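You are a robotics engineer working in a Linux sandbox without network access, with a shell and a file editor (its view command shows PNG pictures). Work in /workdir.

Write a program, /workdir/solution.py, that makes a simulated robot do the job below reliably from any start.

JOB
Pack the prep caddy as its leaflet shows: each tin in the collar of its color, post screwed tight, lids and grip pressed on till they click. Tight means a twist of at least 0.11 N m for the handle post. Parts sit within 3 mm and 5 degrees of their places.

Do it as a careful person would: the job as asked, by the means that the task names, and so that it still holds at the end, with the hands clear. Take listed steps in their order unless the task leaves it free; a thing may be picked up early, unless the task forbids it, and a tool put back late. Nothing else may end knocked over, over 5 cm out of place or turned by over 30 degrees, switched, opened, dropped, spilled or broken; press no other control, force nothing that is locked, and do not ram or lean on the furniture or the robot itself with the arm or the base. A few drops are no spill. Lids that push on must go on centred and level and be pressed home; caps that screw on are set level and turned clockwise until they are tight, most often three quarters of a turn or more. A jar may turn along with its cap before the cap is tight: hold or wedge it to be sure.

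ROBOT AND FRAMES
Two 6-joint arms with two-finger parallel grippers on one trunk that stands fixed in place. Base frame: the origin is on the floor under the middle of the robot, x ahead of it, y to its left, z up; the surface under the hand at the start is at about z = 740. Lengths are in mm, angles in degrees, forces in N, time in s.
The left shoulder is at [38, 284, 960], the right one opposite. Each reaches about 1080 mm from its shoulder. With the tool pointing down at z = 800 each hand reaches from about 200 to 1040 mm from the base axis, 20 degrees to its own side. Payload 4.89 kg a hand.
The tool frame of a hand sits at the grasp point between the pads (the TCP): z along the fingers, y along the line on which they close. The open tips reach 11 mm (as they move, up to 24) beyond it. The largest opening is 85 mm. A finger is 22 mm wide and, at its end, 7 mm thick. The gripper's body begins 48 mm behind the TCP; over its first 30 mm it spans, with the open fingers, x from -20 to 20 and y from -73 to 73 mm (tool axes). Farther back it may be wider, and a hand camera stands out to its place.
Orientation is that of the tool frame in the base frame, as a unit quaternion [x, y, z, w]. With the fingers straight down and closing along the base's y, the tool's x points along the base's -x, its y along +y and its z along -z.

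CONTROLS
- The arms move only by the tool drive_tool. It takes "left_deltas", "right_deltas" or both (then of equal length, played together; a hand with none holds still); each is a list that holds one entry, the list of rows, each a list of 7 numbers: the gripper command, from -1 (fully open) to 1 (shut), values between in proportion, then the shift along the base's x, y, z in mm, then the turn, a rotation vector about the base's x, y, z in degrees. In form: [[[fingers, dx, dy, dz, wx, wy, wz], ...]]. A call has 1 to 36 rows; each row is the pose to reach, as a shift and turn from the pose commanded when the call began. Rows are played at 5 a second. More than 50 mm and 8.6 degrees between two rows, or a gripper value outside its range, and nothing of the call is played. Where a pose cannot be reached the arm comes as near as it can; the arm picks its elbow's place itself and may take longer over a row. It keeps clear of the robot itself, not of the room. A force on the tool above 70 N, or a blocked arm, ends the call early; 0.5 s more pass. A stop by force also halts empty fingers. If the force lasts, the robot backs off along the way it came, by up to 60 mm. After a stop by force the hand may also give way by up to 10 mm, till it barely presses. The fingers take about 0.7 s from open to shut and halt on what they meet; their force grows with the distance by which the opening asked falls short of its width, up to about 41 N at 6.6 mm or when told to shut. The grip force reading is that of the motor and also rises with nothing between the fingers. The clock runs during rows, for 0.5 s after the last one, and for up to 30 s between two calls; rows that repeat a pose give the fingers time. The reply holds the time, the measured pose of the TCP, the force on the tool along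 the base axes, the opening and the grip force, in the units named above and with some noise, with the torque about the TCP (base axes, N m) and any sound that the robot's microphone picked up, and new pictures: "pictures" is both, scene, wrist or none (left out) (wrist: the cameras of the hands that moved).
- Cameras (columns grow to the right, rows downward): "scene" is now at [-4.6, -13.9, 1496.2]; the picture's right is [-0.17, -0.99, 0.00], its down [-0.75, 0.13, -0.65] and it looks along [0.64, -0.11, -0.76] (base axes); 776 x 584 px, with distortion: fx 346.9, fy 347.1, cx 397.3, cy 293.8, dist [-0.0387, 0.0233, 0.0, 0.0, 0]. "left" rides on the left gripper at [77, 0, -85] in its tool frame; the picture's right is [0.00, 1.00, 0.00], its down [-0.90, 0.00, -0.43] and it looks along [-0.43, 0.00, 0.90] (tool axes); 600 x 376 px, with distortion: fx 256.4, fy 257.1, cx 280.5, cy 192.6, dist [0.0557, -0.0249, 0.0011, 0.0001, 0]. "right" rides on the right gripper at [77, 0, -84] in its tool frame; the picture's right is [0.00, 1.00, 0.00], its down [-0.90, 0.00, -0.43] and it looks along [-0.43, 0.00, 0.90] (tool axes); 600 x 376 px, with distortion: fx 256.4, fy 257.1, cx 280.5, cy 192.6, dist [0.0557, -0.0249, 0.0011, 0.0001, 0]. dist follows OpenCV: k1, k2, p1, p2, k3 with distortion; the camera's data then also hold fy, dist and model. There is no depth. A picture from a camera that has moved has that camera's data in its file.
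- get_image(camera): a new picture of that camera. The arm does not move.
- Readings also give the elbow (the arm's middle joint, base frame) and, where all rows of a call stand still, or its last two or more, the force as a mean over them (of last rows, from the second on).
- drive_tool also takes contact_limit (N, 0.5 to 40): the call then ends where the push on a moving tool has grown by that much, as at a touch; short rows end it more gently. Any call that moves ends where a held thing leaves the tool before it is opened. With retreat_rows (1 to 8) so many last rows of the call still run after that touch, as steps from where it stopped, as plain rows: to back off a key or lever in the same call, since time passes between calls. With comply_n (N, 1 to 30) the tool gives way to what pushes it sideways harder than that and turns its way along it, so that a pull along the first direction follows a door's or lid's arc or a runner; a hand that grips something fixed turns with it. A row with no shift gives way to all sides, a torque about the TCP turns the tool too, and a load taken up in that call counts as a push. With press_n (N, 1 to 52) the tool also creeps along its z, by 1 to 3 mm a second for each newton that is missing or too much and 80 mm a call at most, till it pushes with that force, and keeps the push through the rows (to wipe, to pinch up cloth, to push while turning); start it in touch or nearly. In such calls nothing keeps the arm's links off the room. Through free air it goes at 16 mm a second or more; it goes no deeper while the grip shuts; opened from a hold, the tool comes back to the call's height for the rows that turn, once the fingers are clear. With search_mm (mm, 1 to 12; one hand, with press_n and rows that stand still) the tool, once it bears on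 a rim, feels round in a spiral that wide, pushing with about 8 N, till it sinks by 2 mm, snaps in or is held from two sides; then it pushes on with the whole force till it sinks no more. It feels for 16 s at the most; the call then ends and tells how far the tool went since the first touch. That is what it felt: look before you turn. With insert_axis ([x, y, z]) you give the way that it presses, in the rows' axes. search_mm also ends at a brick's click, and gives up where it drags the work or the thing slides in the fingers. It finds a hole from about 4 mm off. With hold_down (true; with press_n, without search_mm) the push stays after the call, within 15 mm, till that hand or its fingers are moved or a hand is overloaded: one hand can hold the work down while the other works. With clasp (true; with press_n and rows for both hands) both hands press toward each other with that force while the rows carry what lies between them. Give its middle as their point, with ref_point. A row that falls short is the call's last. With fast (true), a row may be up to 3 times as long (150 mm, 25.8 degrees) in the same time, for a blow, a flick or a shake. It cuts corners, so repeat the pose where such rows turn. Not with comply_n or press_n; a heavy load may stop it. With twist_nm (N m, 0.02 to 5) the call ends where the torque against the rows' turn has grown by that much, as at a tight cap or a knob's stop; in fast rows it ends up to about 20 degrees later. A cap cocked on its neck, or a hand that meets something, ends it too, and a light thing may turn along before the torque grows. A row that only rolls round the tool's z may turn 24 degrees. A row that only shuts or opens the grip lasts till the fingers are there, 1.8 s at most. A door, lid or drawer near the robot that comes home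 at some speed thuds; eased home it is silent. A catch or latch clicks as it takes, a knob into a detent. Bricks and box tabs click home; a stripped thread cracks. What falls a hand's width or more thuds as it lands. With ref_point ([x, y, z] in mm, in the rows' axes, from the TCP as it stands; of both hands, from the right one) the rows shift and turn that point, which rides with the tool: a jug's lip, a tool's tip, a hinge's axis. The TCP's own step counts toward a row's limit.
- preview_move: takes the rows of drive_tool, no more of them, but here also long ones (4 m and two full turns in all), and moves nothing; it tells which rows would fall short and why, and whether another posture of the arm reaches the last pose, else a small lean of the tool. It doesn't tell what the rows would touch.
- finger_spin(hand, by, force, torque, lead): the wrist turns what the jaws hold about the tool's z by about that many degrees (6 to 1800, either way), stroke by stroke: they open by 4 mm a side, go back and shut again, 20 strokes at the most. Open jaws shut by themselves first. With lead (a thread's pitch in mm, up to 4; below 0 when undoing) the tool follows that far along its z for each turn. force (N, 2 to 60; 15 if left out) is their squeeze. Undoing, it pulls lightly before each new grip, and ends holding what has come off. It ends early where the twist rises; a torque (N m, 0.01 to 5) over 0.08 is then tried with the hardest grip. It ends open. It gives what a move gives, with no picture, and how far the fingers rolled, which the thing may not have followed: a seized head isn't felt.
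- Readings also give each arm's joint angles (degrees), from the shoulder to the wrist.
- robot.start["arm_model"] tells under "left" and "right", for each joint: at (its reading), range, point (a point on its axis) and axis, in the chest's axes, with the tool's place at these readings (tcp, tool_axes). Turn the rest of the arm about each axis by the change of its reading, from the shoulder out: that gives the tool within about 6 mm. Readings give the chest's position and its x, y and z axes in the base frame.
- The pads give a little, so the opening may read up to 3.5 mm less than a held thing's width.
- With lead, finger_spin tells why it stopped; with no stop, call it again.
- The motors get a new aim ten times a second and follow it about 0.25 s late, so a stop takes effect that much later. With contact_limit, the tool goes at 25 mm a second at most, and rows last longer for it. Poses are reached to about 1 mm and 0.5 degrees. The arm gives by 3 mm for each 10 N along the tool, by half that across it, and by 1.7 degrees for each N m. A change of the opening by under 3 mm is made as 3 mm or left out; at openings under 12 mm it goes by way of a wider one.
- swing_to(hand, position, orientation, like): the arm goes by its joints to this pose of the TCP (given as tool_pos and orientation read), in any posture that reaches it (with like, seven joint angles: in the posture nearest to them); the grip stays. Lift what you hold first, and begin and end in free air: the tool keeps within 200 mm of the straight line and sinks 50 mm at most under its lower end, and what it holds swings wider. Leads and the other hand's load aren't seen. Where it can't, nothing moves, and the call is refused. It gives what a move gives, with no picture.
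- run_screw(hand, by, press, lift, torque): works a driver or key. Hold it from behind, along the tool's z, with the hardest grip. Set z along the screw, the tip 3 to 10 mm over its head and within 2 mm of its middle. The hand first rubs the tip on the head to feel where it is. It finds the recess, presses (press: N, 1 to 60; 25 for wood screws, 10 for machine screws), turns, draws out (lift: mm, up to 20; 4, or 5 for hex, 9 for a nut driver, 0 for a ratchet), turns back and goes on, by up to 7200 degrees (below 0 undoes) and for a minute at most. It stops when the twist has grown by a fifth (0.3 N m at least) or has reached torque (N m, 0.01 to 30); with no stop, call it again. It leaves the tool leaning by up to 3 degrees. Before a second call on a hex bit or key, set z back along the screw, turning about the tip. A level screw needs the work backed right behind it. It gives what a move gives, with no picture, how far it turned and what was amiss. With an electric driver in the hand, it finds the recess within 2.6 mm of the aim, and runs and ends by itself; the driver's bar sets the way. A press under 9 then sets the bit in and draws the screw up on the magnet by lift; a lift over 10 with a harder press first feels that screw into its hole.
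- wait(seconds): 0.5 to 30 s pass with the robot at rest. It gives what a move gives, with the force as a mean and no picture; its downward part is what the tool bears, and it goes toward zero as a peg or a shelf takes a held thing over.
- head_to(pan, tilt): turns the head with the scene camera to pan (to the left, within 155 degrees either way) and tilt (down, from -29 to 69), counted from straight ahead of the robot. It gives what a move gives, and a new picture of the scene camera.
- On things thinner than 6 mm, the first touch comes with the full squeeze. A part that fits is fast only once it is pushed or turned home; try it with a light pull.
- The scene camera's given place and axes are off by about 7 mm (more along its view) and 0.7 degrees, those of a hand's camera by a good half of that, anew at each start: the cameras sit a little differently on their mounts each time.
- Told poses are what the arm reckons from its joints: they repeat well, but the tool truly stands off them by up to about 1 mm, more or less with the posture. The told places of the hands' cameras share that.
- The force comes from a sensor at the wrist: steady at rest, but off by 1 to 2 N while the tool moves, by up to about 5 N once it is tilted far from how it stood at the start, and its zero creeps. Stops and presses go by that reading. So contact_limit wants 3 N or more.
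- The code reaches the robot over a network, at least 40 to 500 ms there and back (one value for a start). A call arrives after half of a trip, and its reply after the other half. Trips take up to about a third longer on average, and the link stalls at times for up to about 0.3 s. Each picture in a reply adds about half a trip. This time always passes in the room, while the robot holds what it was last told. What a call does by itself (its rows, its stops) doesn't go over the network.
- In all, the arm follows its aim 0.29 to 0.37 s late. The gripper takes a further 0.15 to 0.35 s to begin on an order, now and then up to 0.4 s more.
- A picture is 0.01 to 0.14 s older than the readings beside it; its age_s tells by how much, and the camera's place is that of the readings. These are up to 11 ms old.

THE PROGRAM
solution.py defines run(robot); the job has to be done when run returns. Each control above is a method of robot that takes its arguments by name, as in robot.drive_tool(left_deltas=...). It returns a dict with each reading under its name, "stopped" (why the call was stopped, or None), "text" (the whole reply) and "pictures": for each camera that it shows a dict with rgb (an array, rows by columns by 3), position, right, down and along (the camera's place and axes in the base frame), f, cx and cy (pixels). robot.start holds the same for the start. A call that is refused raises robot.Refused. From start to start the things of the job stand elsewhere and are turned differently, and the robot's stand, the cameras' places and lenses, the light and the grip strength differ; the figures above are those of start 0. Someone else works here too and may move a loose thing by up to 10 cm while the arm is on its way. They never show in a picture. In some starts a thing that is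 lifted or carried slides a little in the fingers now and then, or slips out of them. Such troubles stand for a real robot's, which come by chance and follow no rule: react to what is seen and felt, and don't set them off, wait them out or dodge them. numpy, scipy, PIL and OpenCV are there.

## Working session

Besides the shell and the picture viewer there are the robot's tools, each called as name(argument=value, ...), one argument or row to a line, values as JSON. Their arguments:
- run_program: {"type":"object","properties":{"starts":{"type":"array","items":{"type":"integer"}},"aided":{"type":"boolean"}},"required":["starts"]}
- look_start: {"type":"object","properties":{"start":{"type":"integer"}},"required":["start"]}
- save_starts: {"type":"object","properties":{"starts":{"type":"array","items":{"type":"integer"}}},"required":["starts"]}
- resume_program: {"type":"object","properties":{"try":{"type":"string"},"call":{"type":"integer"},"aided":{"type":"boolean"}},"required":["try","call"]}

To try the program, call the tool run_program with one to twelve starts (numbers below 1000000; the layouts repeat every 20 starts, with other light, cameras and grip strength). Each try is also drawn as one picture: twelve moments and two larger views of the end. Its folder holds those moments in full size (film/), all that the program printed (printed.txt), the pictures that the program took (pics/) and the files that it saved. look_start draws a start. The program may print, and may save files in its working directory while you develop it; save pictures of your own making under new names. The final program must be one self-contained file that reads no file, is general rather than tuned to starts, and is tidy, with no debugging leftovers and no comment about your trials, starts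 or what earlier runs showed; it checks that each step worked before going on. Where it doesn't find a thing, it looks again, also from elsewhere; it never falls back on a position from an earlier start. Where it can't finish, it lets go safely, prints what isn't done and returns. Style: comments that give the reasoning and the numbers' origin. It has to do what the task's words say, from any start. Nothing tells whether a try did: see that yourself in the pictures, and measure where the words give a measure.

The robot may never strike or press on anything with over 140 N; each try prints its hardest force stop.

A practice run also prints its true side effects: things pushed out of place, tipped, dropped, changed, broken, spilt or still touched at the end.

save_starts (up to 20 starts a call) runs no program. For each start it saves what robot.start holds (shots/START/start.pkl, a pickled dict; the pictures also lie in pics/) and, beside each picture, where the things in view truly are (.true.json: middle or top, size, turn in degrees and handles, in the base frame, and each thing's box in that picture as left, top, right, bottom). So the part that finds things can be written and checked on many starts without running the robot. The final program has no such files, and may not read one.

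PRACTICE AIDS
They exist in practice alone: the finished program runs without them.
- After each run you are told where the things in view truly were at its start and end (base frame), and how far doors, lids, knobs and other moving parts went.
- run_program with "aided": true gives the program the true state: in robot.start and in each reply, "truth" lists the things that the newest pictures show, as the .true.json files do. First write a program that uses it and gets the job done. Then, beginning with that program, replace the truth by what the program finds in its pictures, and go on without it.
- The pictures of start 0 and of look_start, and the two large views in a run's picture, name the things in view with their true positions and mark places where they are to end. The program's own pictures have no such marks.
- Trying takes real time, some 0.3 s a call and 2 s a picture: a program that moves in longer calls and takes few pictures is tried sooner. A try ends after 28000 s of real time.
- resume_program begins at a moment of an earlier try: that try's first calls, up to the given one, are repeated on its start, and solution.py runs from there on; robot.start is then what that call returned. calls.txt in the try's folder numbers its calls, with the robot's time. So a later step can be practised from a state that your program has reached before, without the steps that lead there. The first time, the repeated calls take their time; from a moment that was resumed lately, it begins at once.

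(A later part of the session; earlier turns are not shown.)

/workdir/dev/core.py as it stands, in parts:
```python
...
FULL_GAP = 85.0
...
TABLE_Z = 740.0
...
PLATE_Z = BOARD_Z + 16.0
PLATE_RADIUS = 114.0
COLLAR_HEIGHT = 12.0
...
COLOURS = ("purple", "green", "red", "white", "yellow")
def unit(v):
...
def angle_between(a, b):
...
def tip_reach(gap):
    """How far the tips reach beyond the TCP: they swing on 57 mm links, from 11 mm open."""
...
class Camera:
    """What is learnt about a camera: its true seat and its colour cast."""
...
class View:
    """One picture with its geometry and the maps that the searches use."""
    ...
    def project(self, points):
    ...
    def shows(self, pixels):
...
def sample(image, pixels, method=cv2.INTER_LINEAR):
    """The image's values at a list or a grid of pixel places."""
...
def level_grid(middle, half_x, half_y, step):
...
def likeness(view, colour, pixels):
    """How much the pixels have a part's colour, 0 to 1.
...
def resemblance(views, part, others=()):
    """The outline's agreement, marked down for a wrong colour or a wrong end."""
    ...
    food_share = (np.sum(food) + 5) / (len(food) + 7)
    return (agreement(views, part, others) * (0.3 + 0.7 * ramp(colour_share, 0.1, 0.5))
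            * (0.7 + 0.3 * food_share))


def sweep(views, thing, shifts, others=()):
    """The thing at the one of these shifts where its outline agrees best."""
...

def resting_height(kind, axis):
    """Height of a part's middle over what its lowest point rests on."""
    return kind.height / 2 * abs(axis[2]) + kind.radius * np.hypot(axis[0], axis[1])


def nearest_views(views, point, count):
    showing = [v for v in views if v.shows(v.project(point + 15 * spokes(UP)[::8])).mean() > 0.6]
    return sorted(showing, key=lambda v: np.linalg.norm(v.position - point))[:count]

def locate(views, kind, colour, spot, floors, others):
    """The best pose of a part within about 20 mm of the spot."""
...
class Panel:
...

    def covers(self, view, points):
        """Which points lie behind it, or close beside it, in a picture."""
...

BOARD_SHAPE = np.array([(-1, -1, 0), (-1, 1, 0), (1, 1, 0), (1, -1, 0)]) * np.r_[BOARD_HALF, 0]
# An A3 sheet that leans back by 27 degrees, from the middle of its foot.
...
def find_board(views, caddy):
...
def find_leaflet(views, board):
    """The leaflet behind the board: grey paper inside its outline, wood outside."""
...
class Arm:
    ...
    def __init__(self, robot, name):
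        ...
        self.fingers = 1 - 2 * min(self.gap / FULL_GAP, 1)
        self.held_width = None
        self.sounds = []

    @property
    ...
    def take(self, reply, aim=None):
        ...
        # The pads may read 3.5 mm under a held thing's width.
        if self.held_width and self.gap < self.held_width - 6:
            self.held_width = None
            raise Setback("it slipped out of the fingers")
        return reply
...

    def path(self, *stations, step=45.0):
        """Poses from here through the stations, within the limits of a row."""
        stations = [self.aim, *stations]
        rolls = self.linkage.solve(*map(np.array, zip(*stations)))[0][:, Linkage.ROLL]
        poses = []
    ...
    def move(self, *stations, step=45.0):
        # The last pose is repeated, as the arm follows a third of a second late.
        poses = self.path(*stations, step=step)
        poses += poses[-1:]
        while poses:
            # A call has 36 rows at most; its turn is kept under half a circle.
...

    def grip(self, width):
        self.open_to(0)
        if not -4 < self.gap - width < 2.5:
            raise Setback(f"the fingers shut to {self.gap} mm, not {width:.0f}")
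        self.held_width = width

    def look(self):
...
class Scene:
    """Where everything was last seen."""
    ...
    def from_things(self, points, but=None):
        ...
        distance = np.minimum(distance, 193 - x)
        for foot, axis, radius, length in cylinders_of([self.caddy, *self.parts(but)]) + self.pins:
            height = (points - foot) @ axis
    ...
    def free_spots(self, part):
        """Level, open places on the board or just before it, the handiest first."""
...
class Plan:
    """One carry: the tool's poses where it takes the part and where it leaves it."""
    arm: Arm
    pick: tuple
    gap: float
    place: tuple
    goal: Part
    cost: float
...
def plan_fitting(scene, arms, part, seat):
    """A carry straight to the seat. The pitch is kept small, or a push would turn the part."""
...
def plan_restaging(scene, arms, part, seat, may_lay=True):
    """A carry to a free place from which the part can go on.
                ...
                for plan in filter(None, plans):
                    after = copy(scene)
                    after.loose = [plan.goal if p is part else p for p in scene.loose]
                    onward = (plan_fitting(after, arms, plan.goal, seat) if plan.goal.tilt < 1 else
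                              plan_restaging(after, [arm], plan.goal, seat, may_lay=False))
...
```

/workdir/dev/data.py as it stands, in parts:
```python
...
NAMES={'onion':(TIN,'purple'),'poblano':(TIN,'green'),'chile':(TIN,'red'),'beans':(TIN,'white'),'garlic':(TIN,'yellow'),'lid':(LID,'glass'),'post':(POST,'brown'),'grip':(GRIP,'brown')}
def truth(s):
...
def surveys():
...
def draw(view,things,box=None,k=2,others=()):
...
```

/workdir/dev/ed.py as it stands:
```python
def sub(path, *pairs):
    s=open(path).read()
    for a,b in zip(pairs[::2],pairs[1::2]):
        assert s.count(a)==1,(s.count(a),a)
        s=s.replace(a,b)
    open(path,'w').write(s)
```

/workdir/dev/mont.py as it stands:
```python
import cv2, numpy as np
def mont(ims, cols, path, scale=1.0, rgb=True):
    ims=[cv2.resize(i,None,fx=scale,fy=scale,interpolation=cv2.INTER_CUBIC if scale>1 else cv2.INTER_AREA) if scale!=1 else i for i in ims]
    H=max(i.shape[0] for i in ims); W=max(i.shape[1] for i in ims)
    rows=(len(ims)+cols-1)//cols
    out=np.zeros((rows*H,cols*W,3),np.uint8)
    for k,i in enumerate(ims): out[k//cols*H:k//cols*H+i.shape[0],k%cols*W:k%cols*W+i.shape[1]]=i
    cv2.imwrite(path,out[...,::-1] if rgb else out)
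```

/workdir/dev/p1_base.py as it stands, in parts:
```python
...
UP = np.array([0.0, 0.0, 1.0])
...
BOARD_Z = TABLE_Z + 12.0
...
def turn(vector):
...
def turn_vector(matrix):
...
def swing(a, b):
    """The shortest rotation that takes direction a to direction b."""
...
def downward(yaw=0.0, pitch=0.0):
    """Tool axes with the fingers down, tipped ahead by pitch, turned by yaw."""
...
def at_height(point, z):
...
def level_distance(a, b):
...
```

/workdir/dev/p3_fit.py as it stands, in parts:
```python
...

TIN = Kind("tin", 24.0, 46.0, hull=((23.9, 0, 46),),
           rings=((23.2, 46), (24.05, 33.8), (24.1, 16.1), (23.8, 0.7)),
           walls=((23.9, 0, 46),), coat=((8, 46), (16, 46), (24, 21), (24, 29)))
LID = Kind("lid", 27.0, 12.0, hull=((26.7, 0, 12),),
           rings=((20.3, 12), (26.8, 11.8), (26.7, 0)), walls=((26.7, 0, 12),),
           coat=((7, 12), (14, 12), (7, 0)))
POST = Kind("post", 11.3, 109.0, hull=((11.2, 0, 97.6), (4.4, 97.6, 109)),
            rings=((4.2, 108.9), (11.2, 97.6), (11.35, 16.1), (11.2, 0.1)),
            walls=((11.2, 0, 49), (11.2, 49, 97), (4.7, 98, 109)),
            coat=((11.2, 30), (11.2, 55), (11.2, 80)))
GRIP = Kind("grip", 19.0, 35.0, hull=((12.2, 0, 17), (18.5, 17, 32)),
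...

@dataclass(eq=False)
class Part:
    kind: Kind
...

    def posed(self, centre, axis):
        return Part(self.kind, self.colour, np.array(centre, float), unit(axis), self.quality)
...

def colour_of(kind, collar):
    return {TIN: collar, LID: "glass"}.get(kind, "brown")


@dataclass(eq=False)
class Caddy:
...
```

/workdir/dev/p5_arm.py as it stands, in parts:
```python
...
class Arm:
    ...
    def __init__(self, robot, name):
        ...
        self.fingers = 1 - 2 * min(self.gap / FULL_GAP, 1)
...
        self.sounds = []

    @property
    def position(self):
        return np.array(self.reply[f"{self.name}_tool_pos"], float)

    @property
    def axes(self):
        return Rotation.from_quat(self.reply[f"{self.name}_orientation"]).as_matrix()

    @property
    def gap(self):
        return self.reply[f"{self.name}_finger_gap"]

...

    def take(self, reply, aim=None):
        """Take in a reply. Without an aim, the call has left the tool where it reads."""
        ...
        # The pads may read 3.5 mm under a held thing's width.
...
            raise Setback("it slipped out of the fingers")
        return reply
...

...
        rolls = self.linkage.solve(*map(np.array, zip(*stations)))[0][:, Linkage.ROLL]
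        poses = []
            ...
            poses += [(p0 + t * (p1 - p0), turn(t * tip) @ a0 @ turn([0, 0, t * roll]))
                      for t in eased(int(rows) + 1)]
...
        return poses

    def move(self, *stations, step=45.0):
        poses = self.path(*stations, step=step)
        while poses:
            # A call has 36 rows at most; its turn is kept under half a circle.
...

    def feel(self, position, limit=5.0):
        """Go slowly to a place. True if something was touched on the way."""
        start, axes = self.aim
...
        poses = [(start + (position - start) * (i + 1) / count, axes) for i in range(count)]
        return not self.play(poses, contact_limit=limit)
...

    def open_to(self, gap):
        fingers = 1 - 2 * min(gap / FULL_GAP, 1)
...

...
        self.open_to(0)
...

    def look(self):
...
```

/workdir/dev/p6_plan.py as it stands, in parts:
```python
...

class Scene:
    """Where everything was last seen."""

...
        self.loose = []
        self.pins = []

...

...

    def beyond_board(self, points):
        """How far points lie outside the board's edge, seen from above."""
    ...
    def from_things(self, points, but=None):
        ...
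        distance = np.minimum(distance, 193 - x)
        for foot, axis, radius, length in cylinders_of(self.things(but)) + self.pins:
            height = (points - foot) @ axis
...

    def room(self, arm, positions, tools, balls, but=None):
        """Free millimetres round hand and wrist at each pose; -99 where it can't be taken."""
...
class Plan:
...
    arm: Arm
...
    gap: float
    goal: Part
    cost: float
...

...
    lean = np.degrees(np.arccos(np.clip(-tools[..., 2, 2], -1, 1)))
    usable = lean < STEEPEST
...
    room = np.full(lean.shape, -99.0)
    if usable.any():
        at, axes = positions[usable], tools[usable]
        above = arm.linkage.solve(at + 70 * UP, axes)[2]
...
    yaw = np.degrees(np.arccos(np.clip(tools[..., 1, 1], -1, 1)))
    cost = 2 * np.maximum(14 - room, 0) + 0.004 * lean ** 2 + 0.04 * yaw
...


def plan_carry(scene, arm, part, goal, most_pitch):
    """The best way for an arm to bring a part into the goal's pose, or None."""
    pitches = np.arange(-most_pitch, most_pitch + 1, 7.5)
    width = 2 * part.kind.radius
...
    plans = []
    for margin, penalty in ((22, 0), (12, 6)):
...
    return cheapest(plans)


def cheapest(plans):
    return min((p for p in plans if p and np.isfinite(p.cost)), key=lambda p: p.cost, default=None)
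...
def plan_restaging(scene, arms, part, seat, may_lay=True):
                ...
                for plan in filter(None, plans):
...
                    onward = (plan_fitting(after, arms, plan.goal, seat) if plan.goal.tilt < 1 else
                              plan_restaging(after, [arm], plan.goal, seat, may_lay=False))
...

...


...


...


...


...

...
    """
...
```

```bash
cd /workdir && grep -n "fitted" dev/p3_fit.py | head -3 && python - <<'E'
import sys; sys.path.insert(0,'dev')
from ed import sub
s=open('dev/p6_plan.py').read()
a=s.index('class Scene:'); b=s.index('    def beyond_board')
s=s[:a]+'''class Scene:
    """Where everything was last seen."""

    def __init__(self, caddy, board, leaflet):
        self.caddy, self.board, self.leaflet = caddy, board, leaflet
        self.loose = []
        self.pins = []

    def things(self, but=None):
        return [thing for thing in (self.caddy, *self.loose) if thing is not but]

    def after(self, part, pose):
        """The scene as it would be with one part moved."""
        scene = copy(self)
        scene.loose = [pose if p is part else p for p in self.loose]
        return scene

'''+s[b:]
s=s.replace('cylinders_of([self.caddy, *self.parts(but)])','cylinders_of(self.things(but))')
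s=s.replace('''def colour_of(kind, collar):
    return {TIN: collar, LID: "glass"}.get(kind, "brown")


''','')
a=s.index('def pose_costs'); b=s.index('def cheapest')
s=s[:a]+'''def pose_costs(scene, arm, positions, tools, gaps, but=None):
    """How awkward it is to work in each pose, with the fingers between two gaps."""
    lean = np.degrees(np.arccos(np.clip(-tools[..., 2, 2], -1, 1)))
    usable = lean < STEEPEST
    # The fingers come and go along the tool's axis.
    balls = np.vstack([hand_balls(min(gaps)),
                       *(hand_balls(max(gaps)) - [0, 0, back, 0] for back in (0, 35))])
    room = np.full(lean.shape, -99.0)
    if usable.any():
        at, axes = positions[usable], tools[usable]
        above = arm.linkage.solve(at + 70 * UP, axes)[2]
        room[usable] = np.where(above, scene.room(arm, at, axes, balls, but), -99.0)
    yaw = np.degrees(np.arccos(np.clip(tools[..., 1, 1], -1, 1)))
    cost = 2 * np.maximum(14 - room, 0) + 0.004 * lean ** 2 + 0.04 * yaw
    return np.where(room > 2, cost, np.inf)


def plan_carry(scene, arm, part, goal, most_pitch):
    """The best way for an arm to bring a part into the goal's pose, or None."""
    pitches = np.arange(-most_pitch, most_pitch + 1, 7.5)
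    width = 2 * part.kind.radius
    leave = pose_costs(scene, arm, *holding_poses(goal, pitches), (width, width + LET_GO), part)
    positions, tools = holding_poses(part, pitches)
    plans = []
    for margin, penalty in ((22, 0), (12, 6)):
        take = pose_costs(scene, arm, positions, tools, (width, width + margin), part)
        cost = take + (leave.min(1) + 0.3 * np.minimum(abs(pitches), 30) + penalty)[:, None]
        best = np.unravel_index(cost.argmin(), cost.shape)
        plans.append(Plan(arm, positions[best], tools[best], width + margin, goal, cost[best]))
    return cheapest(plans)


'''+s[b:]
s=s.replace('''    """One carry: the tool's poses where it takes the part and where it leaves it."""
    arm: Arm
    pick: tuple
    gap: float
    place: tuple
''','''    """One carry: how the tool takes the part, and the pose in which it leaves it."""
    arm: Arm
    position: np.ndarray
    axes: np.ndarray
    gap: float
''')
s=s.replace('''                    after = copy(scene)
                    after.loose = [plan.goal if p is part else p for p in scene.loose]
''','''                    after = scene.after(part, plan.goal)
''')
s=s.rstrip('\n')+'''


def handiest(scene, arm, positions, tools, gaps):
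    """The least awkward of some poses; the hand isn't turned for a small gain."""
    change = np.linalg.norm(turn_vector(tools @ arm.axes.T), axis=1)
    cost = pose_costs(scene, arm, positions, tools, gaps) + 0.2 * np.minimum(change, 15)
    if not np.isfinite(cost.min()):
        raise Setback("there is no room for the hand")
    return positions[cost.argmin()], tools[cost.argmin()]


def placing_pose(scene, arm, goal):
    """The tool's pose that puts the load, as it now lies in the fingers, into the goal's."""
    tools = (turn(np.arange(0, 360, 15)[:, None] * goal.axis)
             @ swing(arm.load.axis, goal.axis) @ arm.axes)
    offset = (arm.load.centre - arm.position) @ arm.axes
    return handiest(scene, arm, goal.centre - tools @ offset, tools, (arm.gap, arm.gap + LET_GO))


def pressing_pose(scene, arm, point):
    """A pose with the lowest edge of the shut fingertips at a point."""
    tools = np.array([downward(*pair) for pair in product(range(-90, 91, 15), (0, 10, 20))])
    edge = -11 * np.sign(np.round(tools[:, 2, :1], 3)) * tools[:, :, 0]
    return handiest(scene, arm, point - edge - tip_reach(0) * tools[:, :, 2], tools, (0,))


def viewing_pose(scene, arm, target, distance, yaw, pitch):
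    """A free pose that points the fingers at the target, as near as may be to the one asked."""
    changes = np.array(list(product((0, 40, 90), (0, -20, 20, -45, 45), (0, -10, 10, 20, 35))))
    tools = np.array([downward(yaw + y, pitch + p) for _, y, p in changes])
    positions = target - (distance + changes[:, :1]) * tools[:, :, 2]
    room = scene.room(arm, positions, tools, hand_balls(arm.gap))
    cost = np.where(room > 25, abs(changes) @ (0.4, 0.5, 1.0), np.inf)
    return (positions[cost.argmin()], tools[cost.argmin()]) if np.isfinite(cost.min()) else None


def route(scene, arm, position, axes):
    """Stations of a free way to a pose: up, across and down, round the near side if need be.

    A load stays low, so that it hasn't far to fall if it slips. The empty hand
    passes over the height of a standing post, which someone may have moved.
    """
    start, start_axes = arm.aim
    balls = hand_balls(arm.gap)
    if arm.in_hand:
        balls = np.vstack([balls, part_balls(arm.in_hand)])
    lowest = BOARD_Z + 15 + (TIN.height if arm.in_hand else POST.height)
    hang = max((balls[:, 3] - balls[:, :3] @ a[2]).max() for a in (start_axes, axes))
    far = level_distance(start, position) > 30
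    level = max(min(start[2], position[2]), lowest + hang if far else 0)
    halfway = arm.path((position, axes), step=10)
    middle, middle_axes = halfway[len(halfway) // 2]
    ways = []
    for rise, pull in sorted(product((0, 15, 30, 55, 90, 140), (0, 70, 150, 260)),
                             key=lambda way: way[0] + 0.3 * way[1]):
        stations = [(at_height(start, max(start[2], level + rise)), start_axes),
                    (at_height(middle - [pull, 0, 0], max(middle[2], level + rise)), middle_axes),
                    (at_height(position, max(position[2], level + rise)), axes)]
        stations = stations if pull else stations[::2]
        poses = arm.path(*stations[1:], step=25, start=stations[0])
        ways.append((scene.room(arm, *map(np.array, zip(*poses)), balls).min(), stations))
        if ways[-1][0] > (15 if far else 5):
            break
    room, stations = max(ways, key=lambda way: way[0])
    if room < 0:
        raise Setback("there is no free way for the hand")
    return [*stations, (position, axes)]


'''
open('dev/p6_plan.py','w').write(s)

sub('dev/p5_arm.py',
'''        self.held_width = None
        self.sounds = []
''','''        self.in_hand = None                     # the part that is held, in tool axes
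        self.sounds = []
''',
'''    def take(self, reply, aim=None):''','''    @property
    def load(self):
        """The held part where it is now."""
        part = self.in_hand
        return part and part.posed(self.position + self.axes @ part.centre, self.axes @ part.axis)

    @load.setter
    def load(self, part):
        self.in_hand = part.posed((part.centre - self.position) @ self.axes, part.axis @ self.axes)

    def take(self, reply, aim=None):''',
'''        if self.held_width and self.gap < self.held_width - 6:
            self.held_width = None
''','''        if self.in_hand and self.gap < 2 * self.in_hand.kind.radius - 6:
            self.in_hand = None
''',
'''    def path(self, *stations, step=45.0):
        """Poses from here through the stations, within the limits of a row."""
        stations = [self.aim, *stations]
''','''    def path(self, *stations, step, start=None):
        """Poses through the stations, within the limits of a row."""
        stations = [start or self.aim, *stations]
''',
'''                      for t in eased(int(rows) + 1)]
        return poses
''','''                      for t in eased(int(rows) + 1)]
            # The arm follows a third of a second late; a pause keeps it from cutting the corner.
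            poses += poses[-1:] if rows > 0.1 else []
        return poses
''',
'''        # The last pose is repeated, as the arm follows a third of a second late.
        poses = self.path(*stations, step=step)
        poses += poses[-1:]
''','''        poses = self.path(*stations, step=step)
''',
'''    def feel(self, position, limit=5.0):
        """Go slowly to a place. True if something was touched on the way."""
        start, axes = self.aim
        count = min(int(np.linalg.norm(position - start) / 3) + 1, 36)
''','''    def feel(self, position, limit=5.0):
        """Go slowly to a place. True if something was touched on the way."""
        start, axes = self.aim
        count = min(int(np.linalg.norm(position - start) / 2) + 1, 20)
''',
'''        self.held_width = None
        if fingers != self.fingers:''','''        self.in_hand = None
        if fingers != self.fingers:''',
'''    def grip(self, width):
        self.open_to(0)
        if not -4 < self.gap - width < 2.5:
            raise Setback(f"the fingers shut to {self.gap} mm, not {width:.0f}")
        self.held_width = width
''','''    def grip(self, part):
        self.open_to(0)
        if not -4 < self.gap - 2 * part.kind.radius < 2.5:
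            raise Setback(f"the fingers shut to {self.gap} mm, which isn't its width")
        self.load = part
''')
E
```

```text
125:    """The caddy with what has been fitted to it, as one body."""
129:    fitted: tuple = ()       # the steps done: (kind, colour of the collar, if any)
141:        return [self.seat(*step) for step in self.fitted]
```

```bash
cd /workdir && cat > dev/p7_look.py <<'E'
# ---------------------------------------------------------------- looking round

STEPS = (*product((TIN, LID), COLOURS), (POST, None), (GRIP, None))

# Stands for the hand's camera: (distance of the TCP from the target, yaw, pitch).
CALIBRATION_STANDS = ((162, 0, 0), (117, 80, 0), (117, -80, 0), (57, 0, 0), (82, 0, 25),
                      (97, 0, -20))
CLOSE_STANDS = ((130, 75, 20), (130, -75, 20), (140, 0, 0))
WIDE_STANDS = ((180, 70, 12), (180, -70, 12), (200, 0, 0))


class Bench:
    """The robot at its table: it gets about and keeps the scene up to date."""

    def __init__(self, robot):
        self.robot = robot
        self.arms = [Arm(robot, "right"), Arm(robot, "left")]
        self.scene = None
        self.busy = None        # the arm that is over the table; the other one is parked
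        self.lost = []          # places from which a part has gone

    def arm_for(self, point):
        return self.arms[int(point[1] > self.scene.caddy.centre[1])]

    def park(self, arm):
        """Straight ahead of the arm's own base, out of the other's way and the head's view."""
        pose = np.array([420.0, 430.0 * arm.side, 1010.0]), downward()
        arm.move(*(route(self.scene, arm, *pose) if self.scene else [pose]))

    def travel(self, arm, position, axes):
        if self.busy not in (arm, None):
            self.park(self.busy)
        self.busy = arm
        arm.move(*route(self.scene, arm, position, axes), step=30.0 if arm.in_hand else 45.0)

    def watch(self, arm, target, stands):
        """Pictures of a place from those of the stands that the hand can get near."""
        views = []
        for stand in stands:
            pose = viewing_pose(self.scene, arm, target, *stand)
            if pose:
                self.travel(arm, *pose)
                views.append(arm.look())
        return views

    def glance(self, pan=0.0, tilt=50.0):
        return View(self.robot.head_to(pan=pan, tilt=tilt)["pictures"]["scene"], Camera())

    def set_up(self):
        """Find the caddy with the head, calibrate the hands' cameras on it, find the rest."""
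        for arm in self.arms:
            self.park(arm)
        for pan, tilt in ((0, 50), (20, 42), (-20, 58)):
            view = self.glance(pan, tilt)
            caddy = spot_caddy(view)
            # Real collars score over 0.3, chance rings of colour under 0.2.
            if caddy.quality > 0.24:
                break
        else:
            raise Setback("the caddy is nowhere to be seen")
        board = find_board([view], caddy)
        scene = self.scene = Scene(caddy, board, find_leaflet([view], board))
        views = []
        for arm in self.arms:
            close_ups = self.watch(arm, scene.caddy.centre, CALIBRATION_STANDS)
            scene.caddy = calibrate(close_ups, scene.caddy)
            views += close_ups[:1] + self.survey(arm)
        scene.board = find_board(views, scene.caddy)
        scene.leaflet = find_leaflet(nearest_views(views, scene.leaflet.centre, 6), scene.board)
        self.gather(views, scene.board.centre, (270, 560))

    def survey(self, arm):
        """Overlapping pictures of an arm's half of the board and the table round it."""
        offsets = ((140, 190), (0, 190), (-140, 190), (-140, 360), (0, 360), (140, 360))
        return [view for x, y in offsets for view in self.watch(
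            arm, self.scene.board.centre + [x, y * arm.side, 0], WIDE_STANDS[-1:])]

    def open_steps(self):
        return [step for step in STEPS if step not in self.scene.caddy.fitted]

    def missing(self):
        wanted = [(kind, colour_of(kind, collar)) for kind, collar in self.open_steps()]
        for part in self.scene.loose:
            wanted.remove((part.kind, part.colour))
        return wanted

    def gather(self, views, middle, half):
        """Add the missing parts that the views show; each find uncovers fainter ones."""
        while self.missing():
            found = find_parts(views, self.missing(), middle, half, self.scene)
            self.scene.loose += found
            if not found:
                return

    def review(self, views):
        """Strike off the loose parts that these pictures should show, but don't."""
        for part in list(self.scene.loose):
            others = self.scene.things(part)
            # Beyond 330 mm, or with under 150 pixels of outline, a picture proves nothing.
            telling = [v for v in views if np.linalg.norm(v.position - part.centre) < 330
                       and trace(v, part, others)[3].sum() > 150]
            if telling:
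                seen = fit(telling, part, leeway((2, 2, 1), 3), others, (3, 2))
                if resemblance(telling, seen, others) < GONE:
                    self.lose(part)

    def lose(self, part):
        if part in self.scene.loose:
            self.scene.loose.remove(part)
        self.lost.append(part.centre)

    def look_round(self, spot):
        spot = at_height(spot, BOARD_Z)
        views = self.watch(self.arm_for(spot), spot, WIDE_STANDS)
        if views:
            self.review(views)
            self.gather(views, spot, (200, 200))

    def recover(self):
        """Look for what is missing: where it was, where the head sees its colour, all over."""
        for spot in self.lost[::-1]:
            if self.missing():
                self.look_round(spot)
        if self.missing():
            self.park(self.busy)
            spots = candidate_spots([self.glance()], self.missing(), self.scene.board.centre,
                                    (400, 800), self.scene)
            for _, _, spot in spots[:4]:
                if self.missing():
                    self.look_round(spot)
        if self.missing():
            views = [view for arm in self.arms for view in self.survey(arm)]
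            self.review(views)
            self.gather(views, self.scene.board.centre, (330, 620))
        self.lost = []

    def update(self, part, seen):
        """Replace a loose part by the way it has just been seen."""
        if part not in self.scene.loose or not seen or seen.quality < GONE:
            self.lose(part)
            raise Setback(f"the {part} is no longer where it was")
        self.scene = self.scene.after(part, seen)
        return seen

    def inspect(self, part):
        """A part's pose from above, and also from the sides unless it stands flat."""
        views = self.watch(self.arm_for(part.centre), part.centre,
                           CLOSE_STANDS if part.tilt > 1 else CLOSE_STANDS[-1:])
        self.review(views[-1:])
        others = self.scene.things(part)
        seen = (settle(views, part, others) if part.tilt <= 1 and views else
                locate(views, part.kind, part.colour, part.centre, [part.floor], others))
        return self.update(part, seen), views

    def follow_caddy(self, view, others=()):
        """Bring the caddy's place up to date; it is loose, and each part may nudge it."""
        caddy = fit([view], self.scene.caddy, leeway((1, 1, 0.01), (0.001, 0.001, 0.5)), others)
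        if caddy.quality < FOUND:
            raise Setback("the caddy is no longer where it was")
        self.scene.caddy = caddy


E
cat > dev/p8_job.py <<'E'
# ---------------------------------------------------------------- the job

# How far above its seat a part can first touch (collar, tin's rim, stud, peg),
# and how far above it the part rests until it is pressed or screwed home.
LEAD_IN = {TIN: 12.0, LID: 9.0, POST: 14.0, GRIP: 11.0}
RESTS = {TIN: 0.0, LID: 1.2, POST: 4.2, GRIP: 1.3}
PUSHES = (25, 40, 52)    # push fits take up to 45 N; 52 is the most that the tool gives
TIGHT = 0.18             # N m: the job's 0.11, with room for the sensor's error
THREAD_PITCH = 1.25      # that of an 8 mm stud


class Packer(Bench):
    """Takes the parts one by one and fits them."""

    def choose(self, kind):
        """The next step of this kind and a part for it. Easy ones first, which makes room."""
        pairs = [(step, part) for step in self.open_steps() for part in self.scene.loose
                 if step[0] is kind is part.kind and part.colour == colour_of(*step)]
        if not pairs:
            self.lost.append(self.scene.caddy.centre)
            raise Setback(f"a {kind.name} is nowhere to be seen")

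        def effort(pair):
            part = pair[1]
            free = self.scene.from_things(part.centre, part) - part.kind.radius
            return part.tilt + 2 * max(40 - free, 0) + 0.02 * level_distance(
                part.centre, self.scene.caddy.centre)
        return min(pairs, key=effort)

    def plan(self, part, seat):
        plan = (plan_fitting(self.scene, self.arms, part, seat)
                or plan_restaging(self.scene, self.arms, part, seat))
        if not plan:
            raise Setback(f"no hand can get at the {part}")
        return plan

    def pick(self, plan, part, views):
        """Take a part, after a last look with the tips just clear of it."""
        arm = plan.arm
        reach = (part_balls(part)[:, :3] - plan.position) @ plan.axes[:, 2]
        back = tip_reach(plan.gap) - reach.min() + 12
        arm.open_to(plan.gap)
        self.travel(arm, plan.position - back * plan.axes[:, 2], plan.axes)
        view = arm.look()
        self.review([view])
        seen = self.update(part, settle([*views, view], part, self.scene.things(part)))
        if self.lost or np.linalg.norm(seen.centre - part.centre) > 4:
            raise Setback("something has been moved")
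        twist = swing(part.axis, seen.axis)
        position, axes = seen.centre + twist @ (plan.position - part.centre), twist @ plan.axes
        arm.move((position - (back - 6) * axes[:, 2], axes))
        if arm.feel(position) and np.linalg.norm(arm.position - position) > 2.5:
            self.lose(seen)
            raise Setback(f"the fingers met something beside the {part}")
        self.scene.loose.remove(seen)
        arm.grip(seen)
        if part.kind is POST and part.tilt < 1:
            # The post stands on a pin in the board.
            self.scene.pins.append((seen.foot, UP, 5.0, 14.0))
        arm.move((arm.aim[0] + 30 * UP, arm.aim[1]), step=12.0)

    def measure_load(self, arm, view):
        """How the part lies in the fingers. It can slide and swivel only along the pads."""
        load, axes = arm.load, arm.axes
        snug = fit([view], load, leeway((2, 0.5, 1), (1, 1.5, 0.5), axes), reaches=(6, 4, 3, 2))
        shifts = level_grid([0, 0, 0], 14, 14, 1.5).reshape(-1, 3)[:, :2] @ axes[:, ::2].T
        slid = best_of(sweep([view], load.nudged(np.r_[0, 0, 0, pitch * axes[:, 1]]), shifts)
                       for pitch in range(-30, 31, 3))
        slid = fit([view], slid, leeway((4, 0.5, 4), (3, 6, 3), axes))
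        arm.load = slid if slid.quality > snug.quality + 0.08 else snug

    def hover(self, arm, goal, height):
        """Hold the load over a goal, a function of the scene, till the pictures agree."""
        position, axes = placing_pose(self.scene, arm, goal())
        for _ in range(4):
            self.travel(arm, position + height * UP, axes)
            view = arm.look()
            self.measure_load(arm, view)
            if level_distance(goal().centre, self.scene.caddy.centre) < PLATE_RADIUS:
                self.follow_caddy(view, [arm.load])
            miss, lean = level_distance(arm.load.foot, goal().foot), angle_between(
                arm.load.axis, goal().axis)
            position, axes = placing_pose(self.scene, arm, goal())
            if miss < 3 and lean < 3:
                return position, axes
        raise Setback(f"the {arm.load} keeps shifting in the fingers")

    def lower(self, arm, position, axes, lead):
        """Feel down till the load rests. Returns how far above the position that is."""
        arm.move((position + (lead + 4) * UP, axes), step=12.0)
        # Aiming 4 mm too deep limits the push to 13 N, as the arm gives 0.3 mm a newton.
        if not (arm.feel(position - 4 * UP) or arm.feel(position - 10 * UP)):
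            raise Setback(f"the {arm.load} met nothing")
        return arm.position[2] - position[2]

    def let_go(self, arm):
        """Open a little and back away along the fingers."""
        arm.open_to(arm.gap + LET_GO)
        arm.move((arm.aim[0] - 45 * arm.aim[1][:, 2], arm.aim[1]), step=20.0)

    def set_down(self, arm, goal):
        self.lower(arm, *self.hover(arm, lambda: goal, 25), 8)
        self.scene.loose.append(goal)
        self.let_go(arm)

    def insert(self, arm, step):
        """Set the load into or onto its seat, feeling round for it if it bears on a rim."""
        kind = step[0]
        for _ in range(3):
            position, axes = self.hover(arm, lambda: self.scene.caddy.seat(*step),
                                        LEAD_IN[kind] + 14)
            # Halfway between resting in its seat and standing on the rim.
            limit = (RESTS[kind] + LEAD_IN[kind]) / 2 - 1
            if self.lower(arm, position, axes, LEAD_IN[kind]) > limit:
                arm.press(10, search_mm=4)
            if arm.position[2] - position[2] <= limit:
                return
        raise Setback(f"the {arm.load} won't go onto its seat")

    def press_home(self, arm, seat):
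        """Push on the part's middle with shut fingertips, harder and harder till it clicks."""
        position, axes = pressing_pose(self.scene, arm, seat.foot + seat.kind.height * UP)
        arm.move((position + 25 * UP, axes), step=20.0)
        arm.open_to(0)
        self.lower(arm, position, axes, 3)
        for force in PUSHES:
            arm.press(force)
            if arm.clicked():
                break
        arm.move((position + 45 * UP, axes), step=20.0)
        return arm.clicked()

    def screw_home(self, arm, seat):
        """Spin the post down from right above it, till the wrist feels the twist."""
        positions, tools = holding_poses(seat, np.zeros(1))
        width = 2 * POST.radius
        position, axes = handiest(self.scene, arm, positions[0] + RESTS[POST] * UP, tools[0],
                                  (width + LET_GO,))
        arm.move((position + 45 * UP, axes), step=20.0)
        tight = False
        if not arm.feel(position):
            for _ in range(4):
                reply = arm.spin(by=1440, force=30, torque=TIGHT, lead=THREAD_PITCH)
                tight = "rose to the torque" in reply["text"]
                if tight:
                    break
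        self.let_go(arm)
        return tight

    def fit_load(self, arm, step):
        """Fit the held part, and count the step as done only if it is seen in its place."""
        arm.sounds.clear()
        self.insert(arm, step)
        self.let_go(arm)
        seat = self.scene.caddy.seat(*step)
        fasten = {LID: self.press_home, POST: self.screw_home, GRIP: self.press_home}
        if seat.kind in fasten and not fasten[seat.kind](arm, seat):
            raise Setback(f"the {seat} didn't go home")
        view = arm.look()
        self.follow_caddy(view, [seat])
        seat = self.scene.caddy.seat(*step)
        seen = fit([view], seat, leeway((3, 3, 1), 3), [self.scene.caddy])
        if (seen.quality < GONE or np.linalg.norm(seen.centre - seat.centre) > 3
                or seen.tilt > 5):
            raise Setback(f"the {seat} doesn't sit in its place")
        self.scene.caddy.fitted += (step,)

    def advance(self, kind):
        """Carry one part of a kind: to its seat, or to a place where it can be taken better."""
        if self.lost:
            self.recover()
        step, part = self.choose(kind)
        part, views = self.inspect(part)
        seat = self.scene.caddy.seat(*step)
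        plan = self.plan(part, seat)
        self.pick(plan, part, views)
        if plan.goal is seat:
            self.fit_load(plan.arm, step)
        else:
            self.set_down(plan.arm, plan.goal)

    def free_hand(self):
        """After a setback: put down what is still held, and get the fingers clear."""
        arm = self.busy
        self.lost.append(arm.position)
        if not arm.in_hand:
            return self.let_go(arm)
        load = arm.load
        for axis, spot in product((UP, load.axis), self.scene.free_spots(load)):
            goal = load.posed(spot + resting_height(load.kind, axis) * UP, axis)
            try:
                placing_pose(self.scene, arm, goal)
            except Setback:
                continue
            return self.set_down(arm, goal)

    def pack(self):
        self.set_up()
        for kind in (TIN, LID, POST, GRIP):
            setbacks, upset = 0, False
            while any(step[0] is kind for step in self.open_steps()):
                try:
                    if upset:
                        self.free_hand()
                    upset = False
                    self.advance(kind)
                except Setback as setback:
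                    print(f"Setback: {setback}.")
                    setbacks, upset = setbacks + 1, True
                    if setbacks > 5:
                        raise


def run(robot):
    packer = Packer(robot)
    try:
        packer.pack()
    except Setback as setback:
        print(f"Gave up, as {setback}.")
        packer.free_hand()
    packer.park(packer.busy)
    for kind, collar in packer.open_steps():
        print(f"Not done: the {kind.name}" + (f" of the {collar} collar." if collar else "."))
E
python - <<'E'
import sys; sys.path.insert(0,'dev')
from ed import sub
sub('dev/p5_arm.py','''    def open_to(self, gap):''','''    def spin(self, **options):
        reply = self.take(self.robot.finger_spin(hand=self.name, **options))
        self.fingers = 1 - 2 * self.gap / FULL_GAP      # it ends with the fingers just open
        return reply

    def clicked(self):
        return any(word in sound for sound in self.sounds for word in ("snap", "click"))

    def open_to(self, gap):''')
sub('dev/p3_fit.py','''    def posed(self, centre, axis):''','''    @property
    def floor(self):
        return self.centre[2] - resting_height(self.kind, self.axis)

    def posed(self, centre, axis):''',
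'''@dataclass(eq=False)
class Part:''','''def resting_height(kind, axis):
    """Height of a part's middle over what its lowest point rests on."""
    return kind.height / 2 * abs(axis[2]) + kind.radius * np.hypot(axis[0], axis[1])


@dataclass(eq=False)
class Part:''')
s=open('dev/p4_find.py').read()
a=s.index('def resting_height'); b=s.index('def nearest_views'); s=s[:a]+s[b:]
a=s.index('def locate'); b=s.index('@dataclass(eq=False)\nclass Panel')
s=s[:a]+'''FLOORS = np.array([TABLE_Z, BOARD_Z, PLATE_Z, PLATE_Z + COLLAR_HEIGHT, PLATE_Z + TIN.height])


def settle(views, part, others):
    """A part's exact pose. Where it rests flat on something, that fixes height and lean."""
    best = fit(views, part, leeway((6, 6, 2), 8), others, (6, 5, 4, 3, 2, 2))
    axis = unit(best.axis * ([0, 0, 1] if abs(best.axis[2]) > 0.7 else [1, 1, 0]))
    flat = best.posed(best.centre, axis)
    drop = min(flat.floor - FLOORS, key=abs)
    if angle_between(axis, best.axis) < 8 and abs(drop) < 5:
        flat = fit(views, flat.posed(flat.centre - drop * UP, axis),
                   leeway((4, 4, 0.1), (0.01, 0.01, 5)), others, (4, 3, 2))
        best = flat if flat.quality > best.quality - 0.07 else best
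    best.quality = resemblance(views, best, others)
    return best


def locate(views, kind, colour, spot, floors, others):
    """The best pose of a part within about 20 mm of the spot."""
    views = nearest_views(views, spot, 4)
    others = [o for o in others if level_distance(o.centre, spot) < 200]
    shifts = level_grid([0, 0, 0], 21, 21, 3).reshape(-1, 3)
    shifts = shifts[np.linalg.norm(shifts, axis=1) < 22]
    guesses = [sweep(views, Part(kind, colour, at_height(spot, floor + resting_height(kind, axis)),
                                 axis), shifts, others)
               for axis in resting_axes(kind) for floor in floors] if views else []
    guesses = sorted(guesses, key=lambda part: -part.quality)[:5]
    guesses += [part.posed(part.centre, -part.axis) for part in guesses[:1]]
    return best_of(settle(views, part, others) for part in guesses)


def candidate_spots(views, wanted, middle, half, scene):
    """Kind, colour and place, wherever most views show a wanted part's colour."""
    spots = []
    # A standing post is looked for at half its height, where nothing hides it.
    for rise, kinds in ((20, (TIN, LID, POST, GRIP)), (60, (POST,))):
        grid = level_grid(at_height(middle, BOARD_Z + rise), *half, 4.0)
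        # The collars, the leaflet's drawings and the known parts have the same colours.
        pixels = [view.project(grid) for view in views]
        shown = [view.shows(p) & ~covered(view, p, scene) for view, p in zip(views, pixels)]
        for kind, colour in dict.fromkeys(w for w in wanted if w[0] in kinds):
            share = sum(likeness(v, colour, p) * s for v, p, s in zip(views, pixels, shown))
            share = cv2.GaussianBlur(share / (0.7 + np.sum(shown, axis=0)), (0, 0), 2.5)
            peaks = (share == maximum_filter(share, 9)) & (share > 0.15)
            best = np.argsort(-share[peaks])[:wanted.count((kind, colour)) + 2]
            spots += [(kind, colour, spot) for spot in grid[peaks][best]]
    return spots


def covered(view, pixels, scene):
    """Which pixels show the leaflet, a collar or a known part, or lie close beside one."""
    mask = np.zeros_like(view.clear)
    bodies = [foot + radius * spokes(axis) + np.array([[[0]], [[length]]]) * axis
              for foot, axis, radius, length in cylinders_of(scene.things())[1:]]
    for points in (*bodies, scene.leaflet.outline(view.position)[0]):
        outline = np.clip(view.project(points), -3000, 3000).reshape(-1, 2).astype(np.int32)
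        cv2.fillConvexPoly(mask, cv2.convexHull(outline), 1)
    return sample(cv2.dilate(mask, np.ones((5, 5))), pixels, cv2.INTER_NEAREST) > 0


# Outlines of real parts agree by 0.5 to 0.8. Chance ones reach 0.3 where a whole
# area is searched, and 0.15 at a given place.
FOUND, GONE = 0.38, 0.22


def find_parts(views, wanted, middle, half, scene):
    """The wanted parts, a list of (kind, colour), that show in an area of the table."""
    candidates = []
    for kind, colour, spot in candidate_spots(views, wanted, middle, half, scene):
        on_caddy = level_distance(spot, scene.caddy.centre) < PLATE_RADIUS + 10
        candidates.append(locate(views, kind, colour, spot, FLOORS[1:] if on_caddy else FLOORS[:2],
                                 scene.things()))
    found, wanted = [], list(wanted)
    for part in sorted(filter(None, candidates), key=lambda part: -part.quality):
        apart = all(np.linalg.norm(part.centre - o.centre) > 28 for o in found + scene.loose)
        if part.quality > FOUND and apart and (part.kind, part.colour) in wanted:
            wanted.remove((part.kind, part.colour))
            found.append(part)
    return found


'''+s[b:]
a=s.index('    def covers'); b=s.index('BOARD_SHAPE ='); s=s[:a].rstrip('\n')+'\n\n\n'+s[b:]
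s=s.replace('''    return (agreement(views, part, others) * (0.3''','''    if part.kind is LID and part.tilt > 90:
        food_share = 0
    return (agreement(views, part, others) * (0.3''')
open('dev/p4_find.py','w').write(s)
E
cat > dev/build.sh <<'E'
#!/bin/bash
cd /workdir; cat dev/p[1-8]_*.py > dev/core.py
if [ "$1" = final ]; then cp dev/core.py solution.py; else cat dev/core.py dev/debug.py $1 > solution.py; fi
python -m pyflakes dev/core.py 2>/dev/null; python -c "import ast;ast.parse(open('solution.py').read())"
E
chmod +x dev/build.sh; cat dev/p[1-8]_*.py > dev/core.py
cat > dev/tfind.py <<'E'
from data import *
for s,V,c in surveys():
    c=Caddy(c.centre,c.yaw); t0=time.time(); A=V['left'][6:]+V['right'][6:]+V['left'][:1]+V['right'][:1]
    board=find_board(A,c); leaf=find_leaflet(nearest_views(A,board.centre+[160,0,-12],6),board); t1=time.time()
    T=truth(s)
    b=Bench.__new__(Bench); b.scene=Scene(c,board,leaf); b.gather(A,board.centre,(270,560)); F=b.scene.loose
    print(s,'board',board.centre[:2]-c.centre[:2],round(board.yaw,1),round(board.quality,2),'leaf',leaf.centre[:2],round(leaf.yaw,1),round(leaf.quality,2),[(t['centre'],t['yaw']) for t in T if 'leaf' in t['name']],round(t1-t0,1))
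    o=[]
    for t in T:
        n=t['name'].split()[-1]
        if n not in NAMES: continue
        m=[p for p in F if (p.kind,p.colour)==NAMES[n] and level_distance(p.centre,t['centre'])<25]
        o.append(f"{n} MISS" if not m else f"{n[:3]} {np.linalg.norm(m[0].centre-t['centre']):.1f}/{m[0].tilt-t['tilt']:.0f}/{m[0].quality:.2f}"+(str(m[0].axis) if t['tilt']>45 else ''))
    print('   ',' '.join(o),round(time.time()-t1,1))
E
python dev/tfind.py
```

```text
22 board [-1.04  1.08] -0.0 0.53 leaf [923.37 -95.06] 0.1 0.8 [] 1.0
    oni 1.4/0/0.71 pob 0.9/0/0.69 chi 1.4/0/0.72 bea 1.7/2/0.49[ 0.99  0.16 -0.  ] gar 1.1/0/0.62 lid 1.1/-1/0.56 lid 0.3/0/0.59 lid 0.6/0/0.60 lid 0.6/1/0.62 lid 0.4/0/0.64 post MISS gri 0.6/0/0.71 25.6
23 board [-1.32  0.83] -0.1 0.55 leaf [786.26 -87.45] -0.8 0.76 [([881.0, -88.0, 873.0], -91.0)] 0.8
    oni 1.1/-0/0.70 pob 0.4/0/0.77 chi 0.4/0/0.71 bea 0.3/0/0.62 gar 0.5/0/0.65 lid 0.4/0/0.54 lid 0.8/0/0.57 lid 0.9/1/0.63 lid 0.6/0/0.61 lid 0.9/0/0.66 pos 0.8/0/0.72 gri 0.8/0/0.74 19.9
25 board [-1.69 -1.55] -0.1 0.62 leaf [770.41   5.47] -0.1 0.78 [] 0.8
    oni 0.8/0/0.65 pob 0.8/0/0.70 chi 4.4/2/0.42[ 1.  0. -0.] bea 0.9/0/0.65 gar 0.8/0/0.67 lid 0.9/0/0.59 lid 0.4/0/0.60 lid 0.4/0/0.62 lid 0.9/0/0.60 lid 0.8/0/0.62 pos 0.6/0/0.69 gri 0.8/0/0.72 18.6
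29 board [-1.81 -2.31] 0.0 0.58 leaf [782.59  20.21] -2.1 0.77 [([877.0, 18.0, 873.0], -92.0)] 0.8
    oni 0.4/0/0.71 pob 0.9/0/0.72 chi 0.9/0/0.71 beans MISS gar 1.0/0/0.66 lid 0.7/-2/0.61 lid MISS lid 0.3/0/0.61 lid 0.5/0/0.61 lid 0.4/0/0.66 pos 0.6/0/0.72 gri 0.7/0/0.74 19.4
31 board [-1.72 -0.56] 0.0 0.57 leaf [783.46 -49.39] -2.0 0.75 [([878.0, -53.0, 873.0], -92.0)] 0.8
    oni 0.8/0/0.66 pob 0.7/0/0.70 chi 0.4/0/0.75 bea 1.3/-2/0.46[-1.   -0.07 -0.  ] gar 0.3/0/0.62 lid 0.9/0/0.56 lid 0.8/0/0.56 lid 0.6/0/0.63 lid 0.7/0/0.66 lid 0.9/0/0.65 pos 0.8/0/0.64 gri 1.1/0/0.75 17.0
32 board [-1.28 -2.93] -0.0 0.54 leaf [872.84   4.89] 0.1 0.8 [([968.0, 5.0, 873.0], -90.0)] 1.0
    oni 0.7/-1/0.67 pob 0.4/0/0.72 chi 0.4/0/0.73 bea 1.8/-2/0.52[-0.01  1.    0.  ] gar 0.9/0/0.63 lid 0.3/0/0.52 lid 1.1/-3/0.59 lid 0.3/0/0.60 lid 0.6/0/0.61 lid 0.5/0/0.65 pos 0.5/0/0.70 gri 0.5/0/0.72 27.0
34 board [-2.01 -2.75] 0.0 0.55 leaf [937.32 -21.3 ] -0.2 0.8 [] 0.8
    oni 0.3/0/0.70 pob 0.7/0/0.79 chi 1.5/-3/0.74 bea 0.2/0/0.69 gar 0.1/0/0.66 lid 1.1/0/0.58 lid 0.6/0/0.62 lid 0.9/0/0.60 lid 0.8/-0/0.65 lid 0.9/0/0.62 pos 1.3/0/0.71 gri 1.0/0/0.73 20.4
36 board [-1.32  1.35] 179.9 0.58 leaf [933.69  36.65] 1.3 0.8 [] 0.8
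    oni 0.2/0/0.73 pob 0.7/0/0.81 chi 0.6/-1/0.76 bea 0.3/0/0.64 gar 0.4/0/0.67 lid 0.5/0/0.59 lid 0.6/0/0.60 lid 0.3/0/0.60 lid 0.3/0/0.65 lid 1.1/0/0.61 pos 0.6/0/0.70 gri 0.7/0/0.73 17.3
```

```bash
cd /workdir && cat > dev/t.py <<'E'
from data import *
import core
ims=[]
for s,V,c in surveys():
    if s not in (22,29,25): continue
    c=Caddy(c.centre,c.yaw); A=V['left'][6:]+V['right'][6:]+V['left'][:1]+V['right'][:1]
    board=find_board(A,c); leaf=find_leaflet(nearest_views(A,board.centre+[160,0,-12],6),board)
    b=Bench.__new__(Bench); b.scene=Scene(c,board,leaf)
    key={22:'post',29:'beans',25:'chile'}[s]; t=[t for t in truth(s) if key in t['name']][0]; print(s,t['centre'],t['tilt'])
    for k,col,sp in candidate_spots(A,[NAMES[key]],board.centre,(270,560),b.scene):
        p=locate(A,k,col,sp,FLOORS[:2],b.scene.things()); print('  ',sp,p and (p.centre,p.axis,round(p.quality,2)))
    b.gather(A,board.centre,(270,560)); p=[p for p in b.scene.loose if (p.kind,p.colour)==NAMES[key]]
    if p:
        p=p[0]; print(' got',p.centre,p.axis,p.quality); ims+=[draw(v,[p],70) for v in (nearest_views(A,p.centre,4)*4)[:4]]
mont(ims,4,'pics/t.png')
E
python dev/t.py
```

```text
22 [858.0, -255.0, 806.0] 0
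   [1042.07  166.57  772.  ] (array([1017.24,  171.23,  763.3 ]), array([ 0.12,  0.99, -0.  ]), np.float64(0.13))
   [ 774.07 -265.43  772.  ] (array([ 778.07, -287.39,  763.3 ]), array([-0.2 ,  0.98, -0.  ]), np.float64(0.08))
   [938.07 142.57 772.  ] (array([920.2 , 156.52, 763.3 ]), array([-0., -1.,  0.]), np.float64(0.14))
   [990.07 174.57 812.  ] (array([1008.68,  164.17,  751.3 ]), array([ 0.29, -0.96,  0.  ]), np.float64(0.11))
   [1022.07 -369.43  812.  ] (array([1019.32, -352.83,  763.3 ]), array([ 0.04,  1.  , -0.  ]), np.float64(0.12))
   [1030.07 -565.43  812.  ] (array([1052.16, -561.51,  806.5 ]), array([ 0.,  0., -1.]), np.float64(0.17))
25 [435.0, 229.0, 763.0] 88
   [434.99 231.54 772.  ] (array([430.68, 229.22, 764.  ]), array([ 1.,  0., -0.]), np.float64(0.42))
 got [430.68 229.22 764.  ] [ 1.  0. -0.] 0.41847365621830734
29 [813.0, 314.0, 764.0] 90
   [819.48 308.3  772.  ] (array([812.76, 312.87, 764.  ]), array([ 1.  , -0.09, -0.  ]), np.float64(0.53))
   [ 879.48 -183.7   772.  ] (array([ 859.51, -172.76,  764.27]), array([-0.03, -0.98, -0.17]), np.float64(0.13))
   [ 503.48 -251.7   772.  ] (array([ 496.88, -262.66,  769.37]), array([ 0.35, -0.17, -0.92]), np.float64(0.53))
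 got [ 496.88 -262.66  769.37] [ 0.35 -0.17 -0.92] 0.530578893130668
```

View /workdir/pics/t.png

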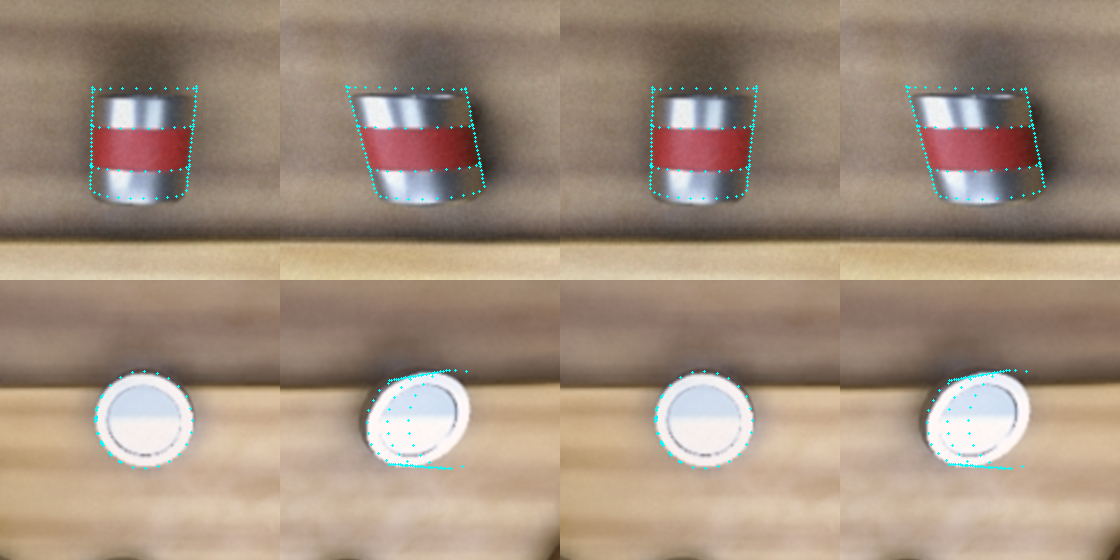

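```bash
cd /workdir && python - <<'E'
import sys; sys.path.insert(0,'dev')
from ed import sub
sub('dev/p3_fit.py','hull=((23.9, 0, 46),)','hull=((23.9, 0.5, 46),)')
sub('dev/p4_find.py','''            share = cv2.GaussianBlur(share / (0.7 + np.sum(shown, axis=0)), (0, 0), 2.5)
            peaks = (share == maximum_filter(share, 9)) & (share > 0.15)
''','''            share = share / (0.7 + np.sum(shown, axis=0))
            # Patches of a part's size count; wide ones, such as shadows and walls, don't.
            share = cv2.GaussianBlur(share, (0, 0), 2.5) - 0.8 * cv2.GaussianBlur(share, (0, 0), 9)
            peaks = (share == maximum_filter(share, 11)) & (share > 0.1)
''','''    found, wanted = [], list(wanted)
    for part in sorted(filter(None, candidates), key=lambda part: -part.quality):
        apart = all(np.linalg.norm(part.centre - o.centre) > 28 for o in found + scene.loose)
        if part.quality > FOUND and apart and (part.kind, part.colour) in wanted:
''','''    found, wanted = [], list(wanted)
    for part in sorted(filter(None, candidates), key=lambda part: -part.quality):
        apart = all(np.linalg.norm(part.centre - o.centre) > 28 for o in found + scene.loose)
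        if (part.quality > FOUND and apart and scene.bears(part)
                and (part.kind, part.colour) in wanted):
''')
sub('dev/p6_plan.py','''    def room(self, arm,''','''    def bears(self, part):
        """Whether a part could rest so: neither sunk into anything nor in mid-air."""
        points = part_balls(part)[:, :3]
        return abs(np.minimum(self.above_floor(points), self.from_things(points, part)).min()) < 6

    def room(self, arm,''')
E
cat dev/p[1-8]_*.py > dev/core.py; python dev/tfind.py | grep -v board | sed -E 's/(oni|pob|chi|bea|gar|lid|pos|gri) [01]\.[0-9]\/-?[0-2]\/0\.[5-9][0-9] //g'
```

```text
    bea 1.6/2/0.44[ 0.99  0.16 -0.  ] 24.4
    25.1
    chi 4.4/2/0.42[ 1.  0. -0.] 23.3
    bea 1.2/0/0.49[ 1.   -0.09 -0.  ] 22.1
    bea 1.3/-2/0.46[-1.   -0.07 -0.  ] 21.0
    bea 1.8/-2/0.49[-0.01  1.   -0.  ] lid 1.1/-3/0.59 25.7
    chi 1.5/-3/0.74 23.9
    21.5
```

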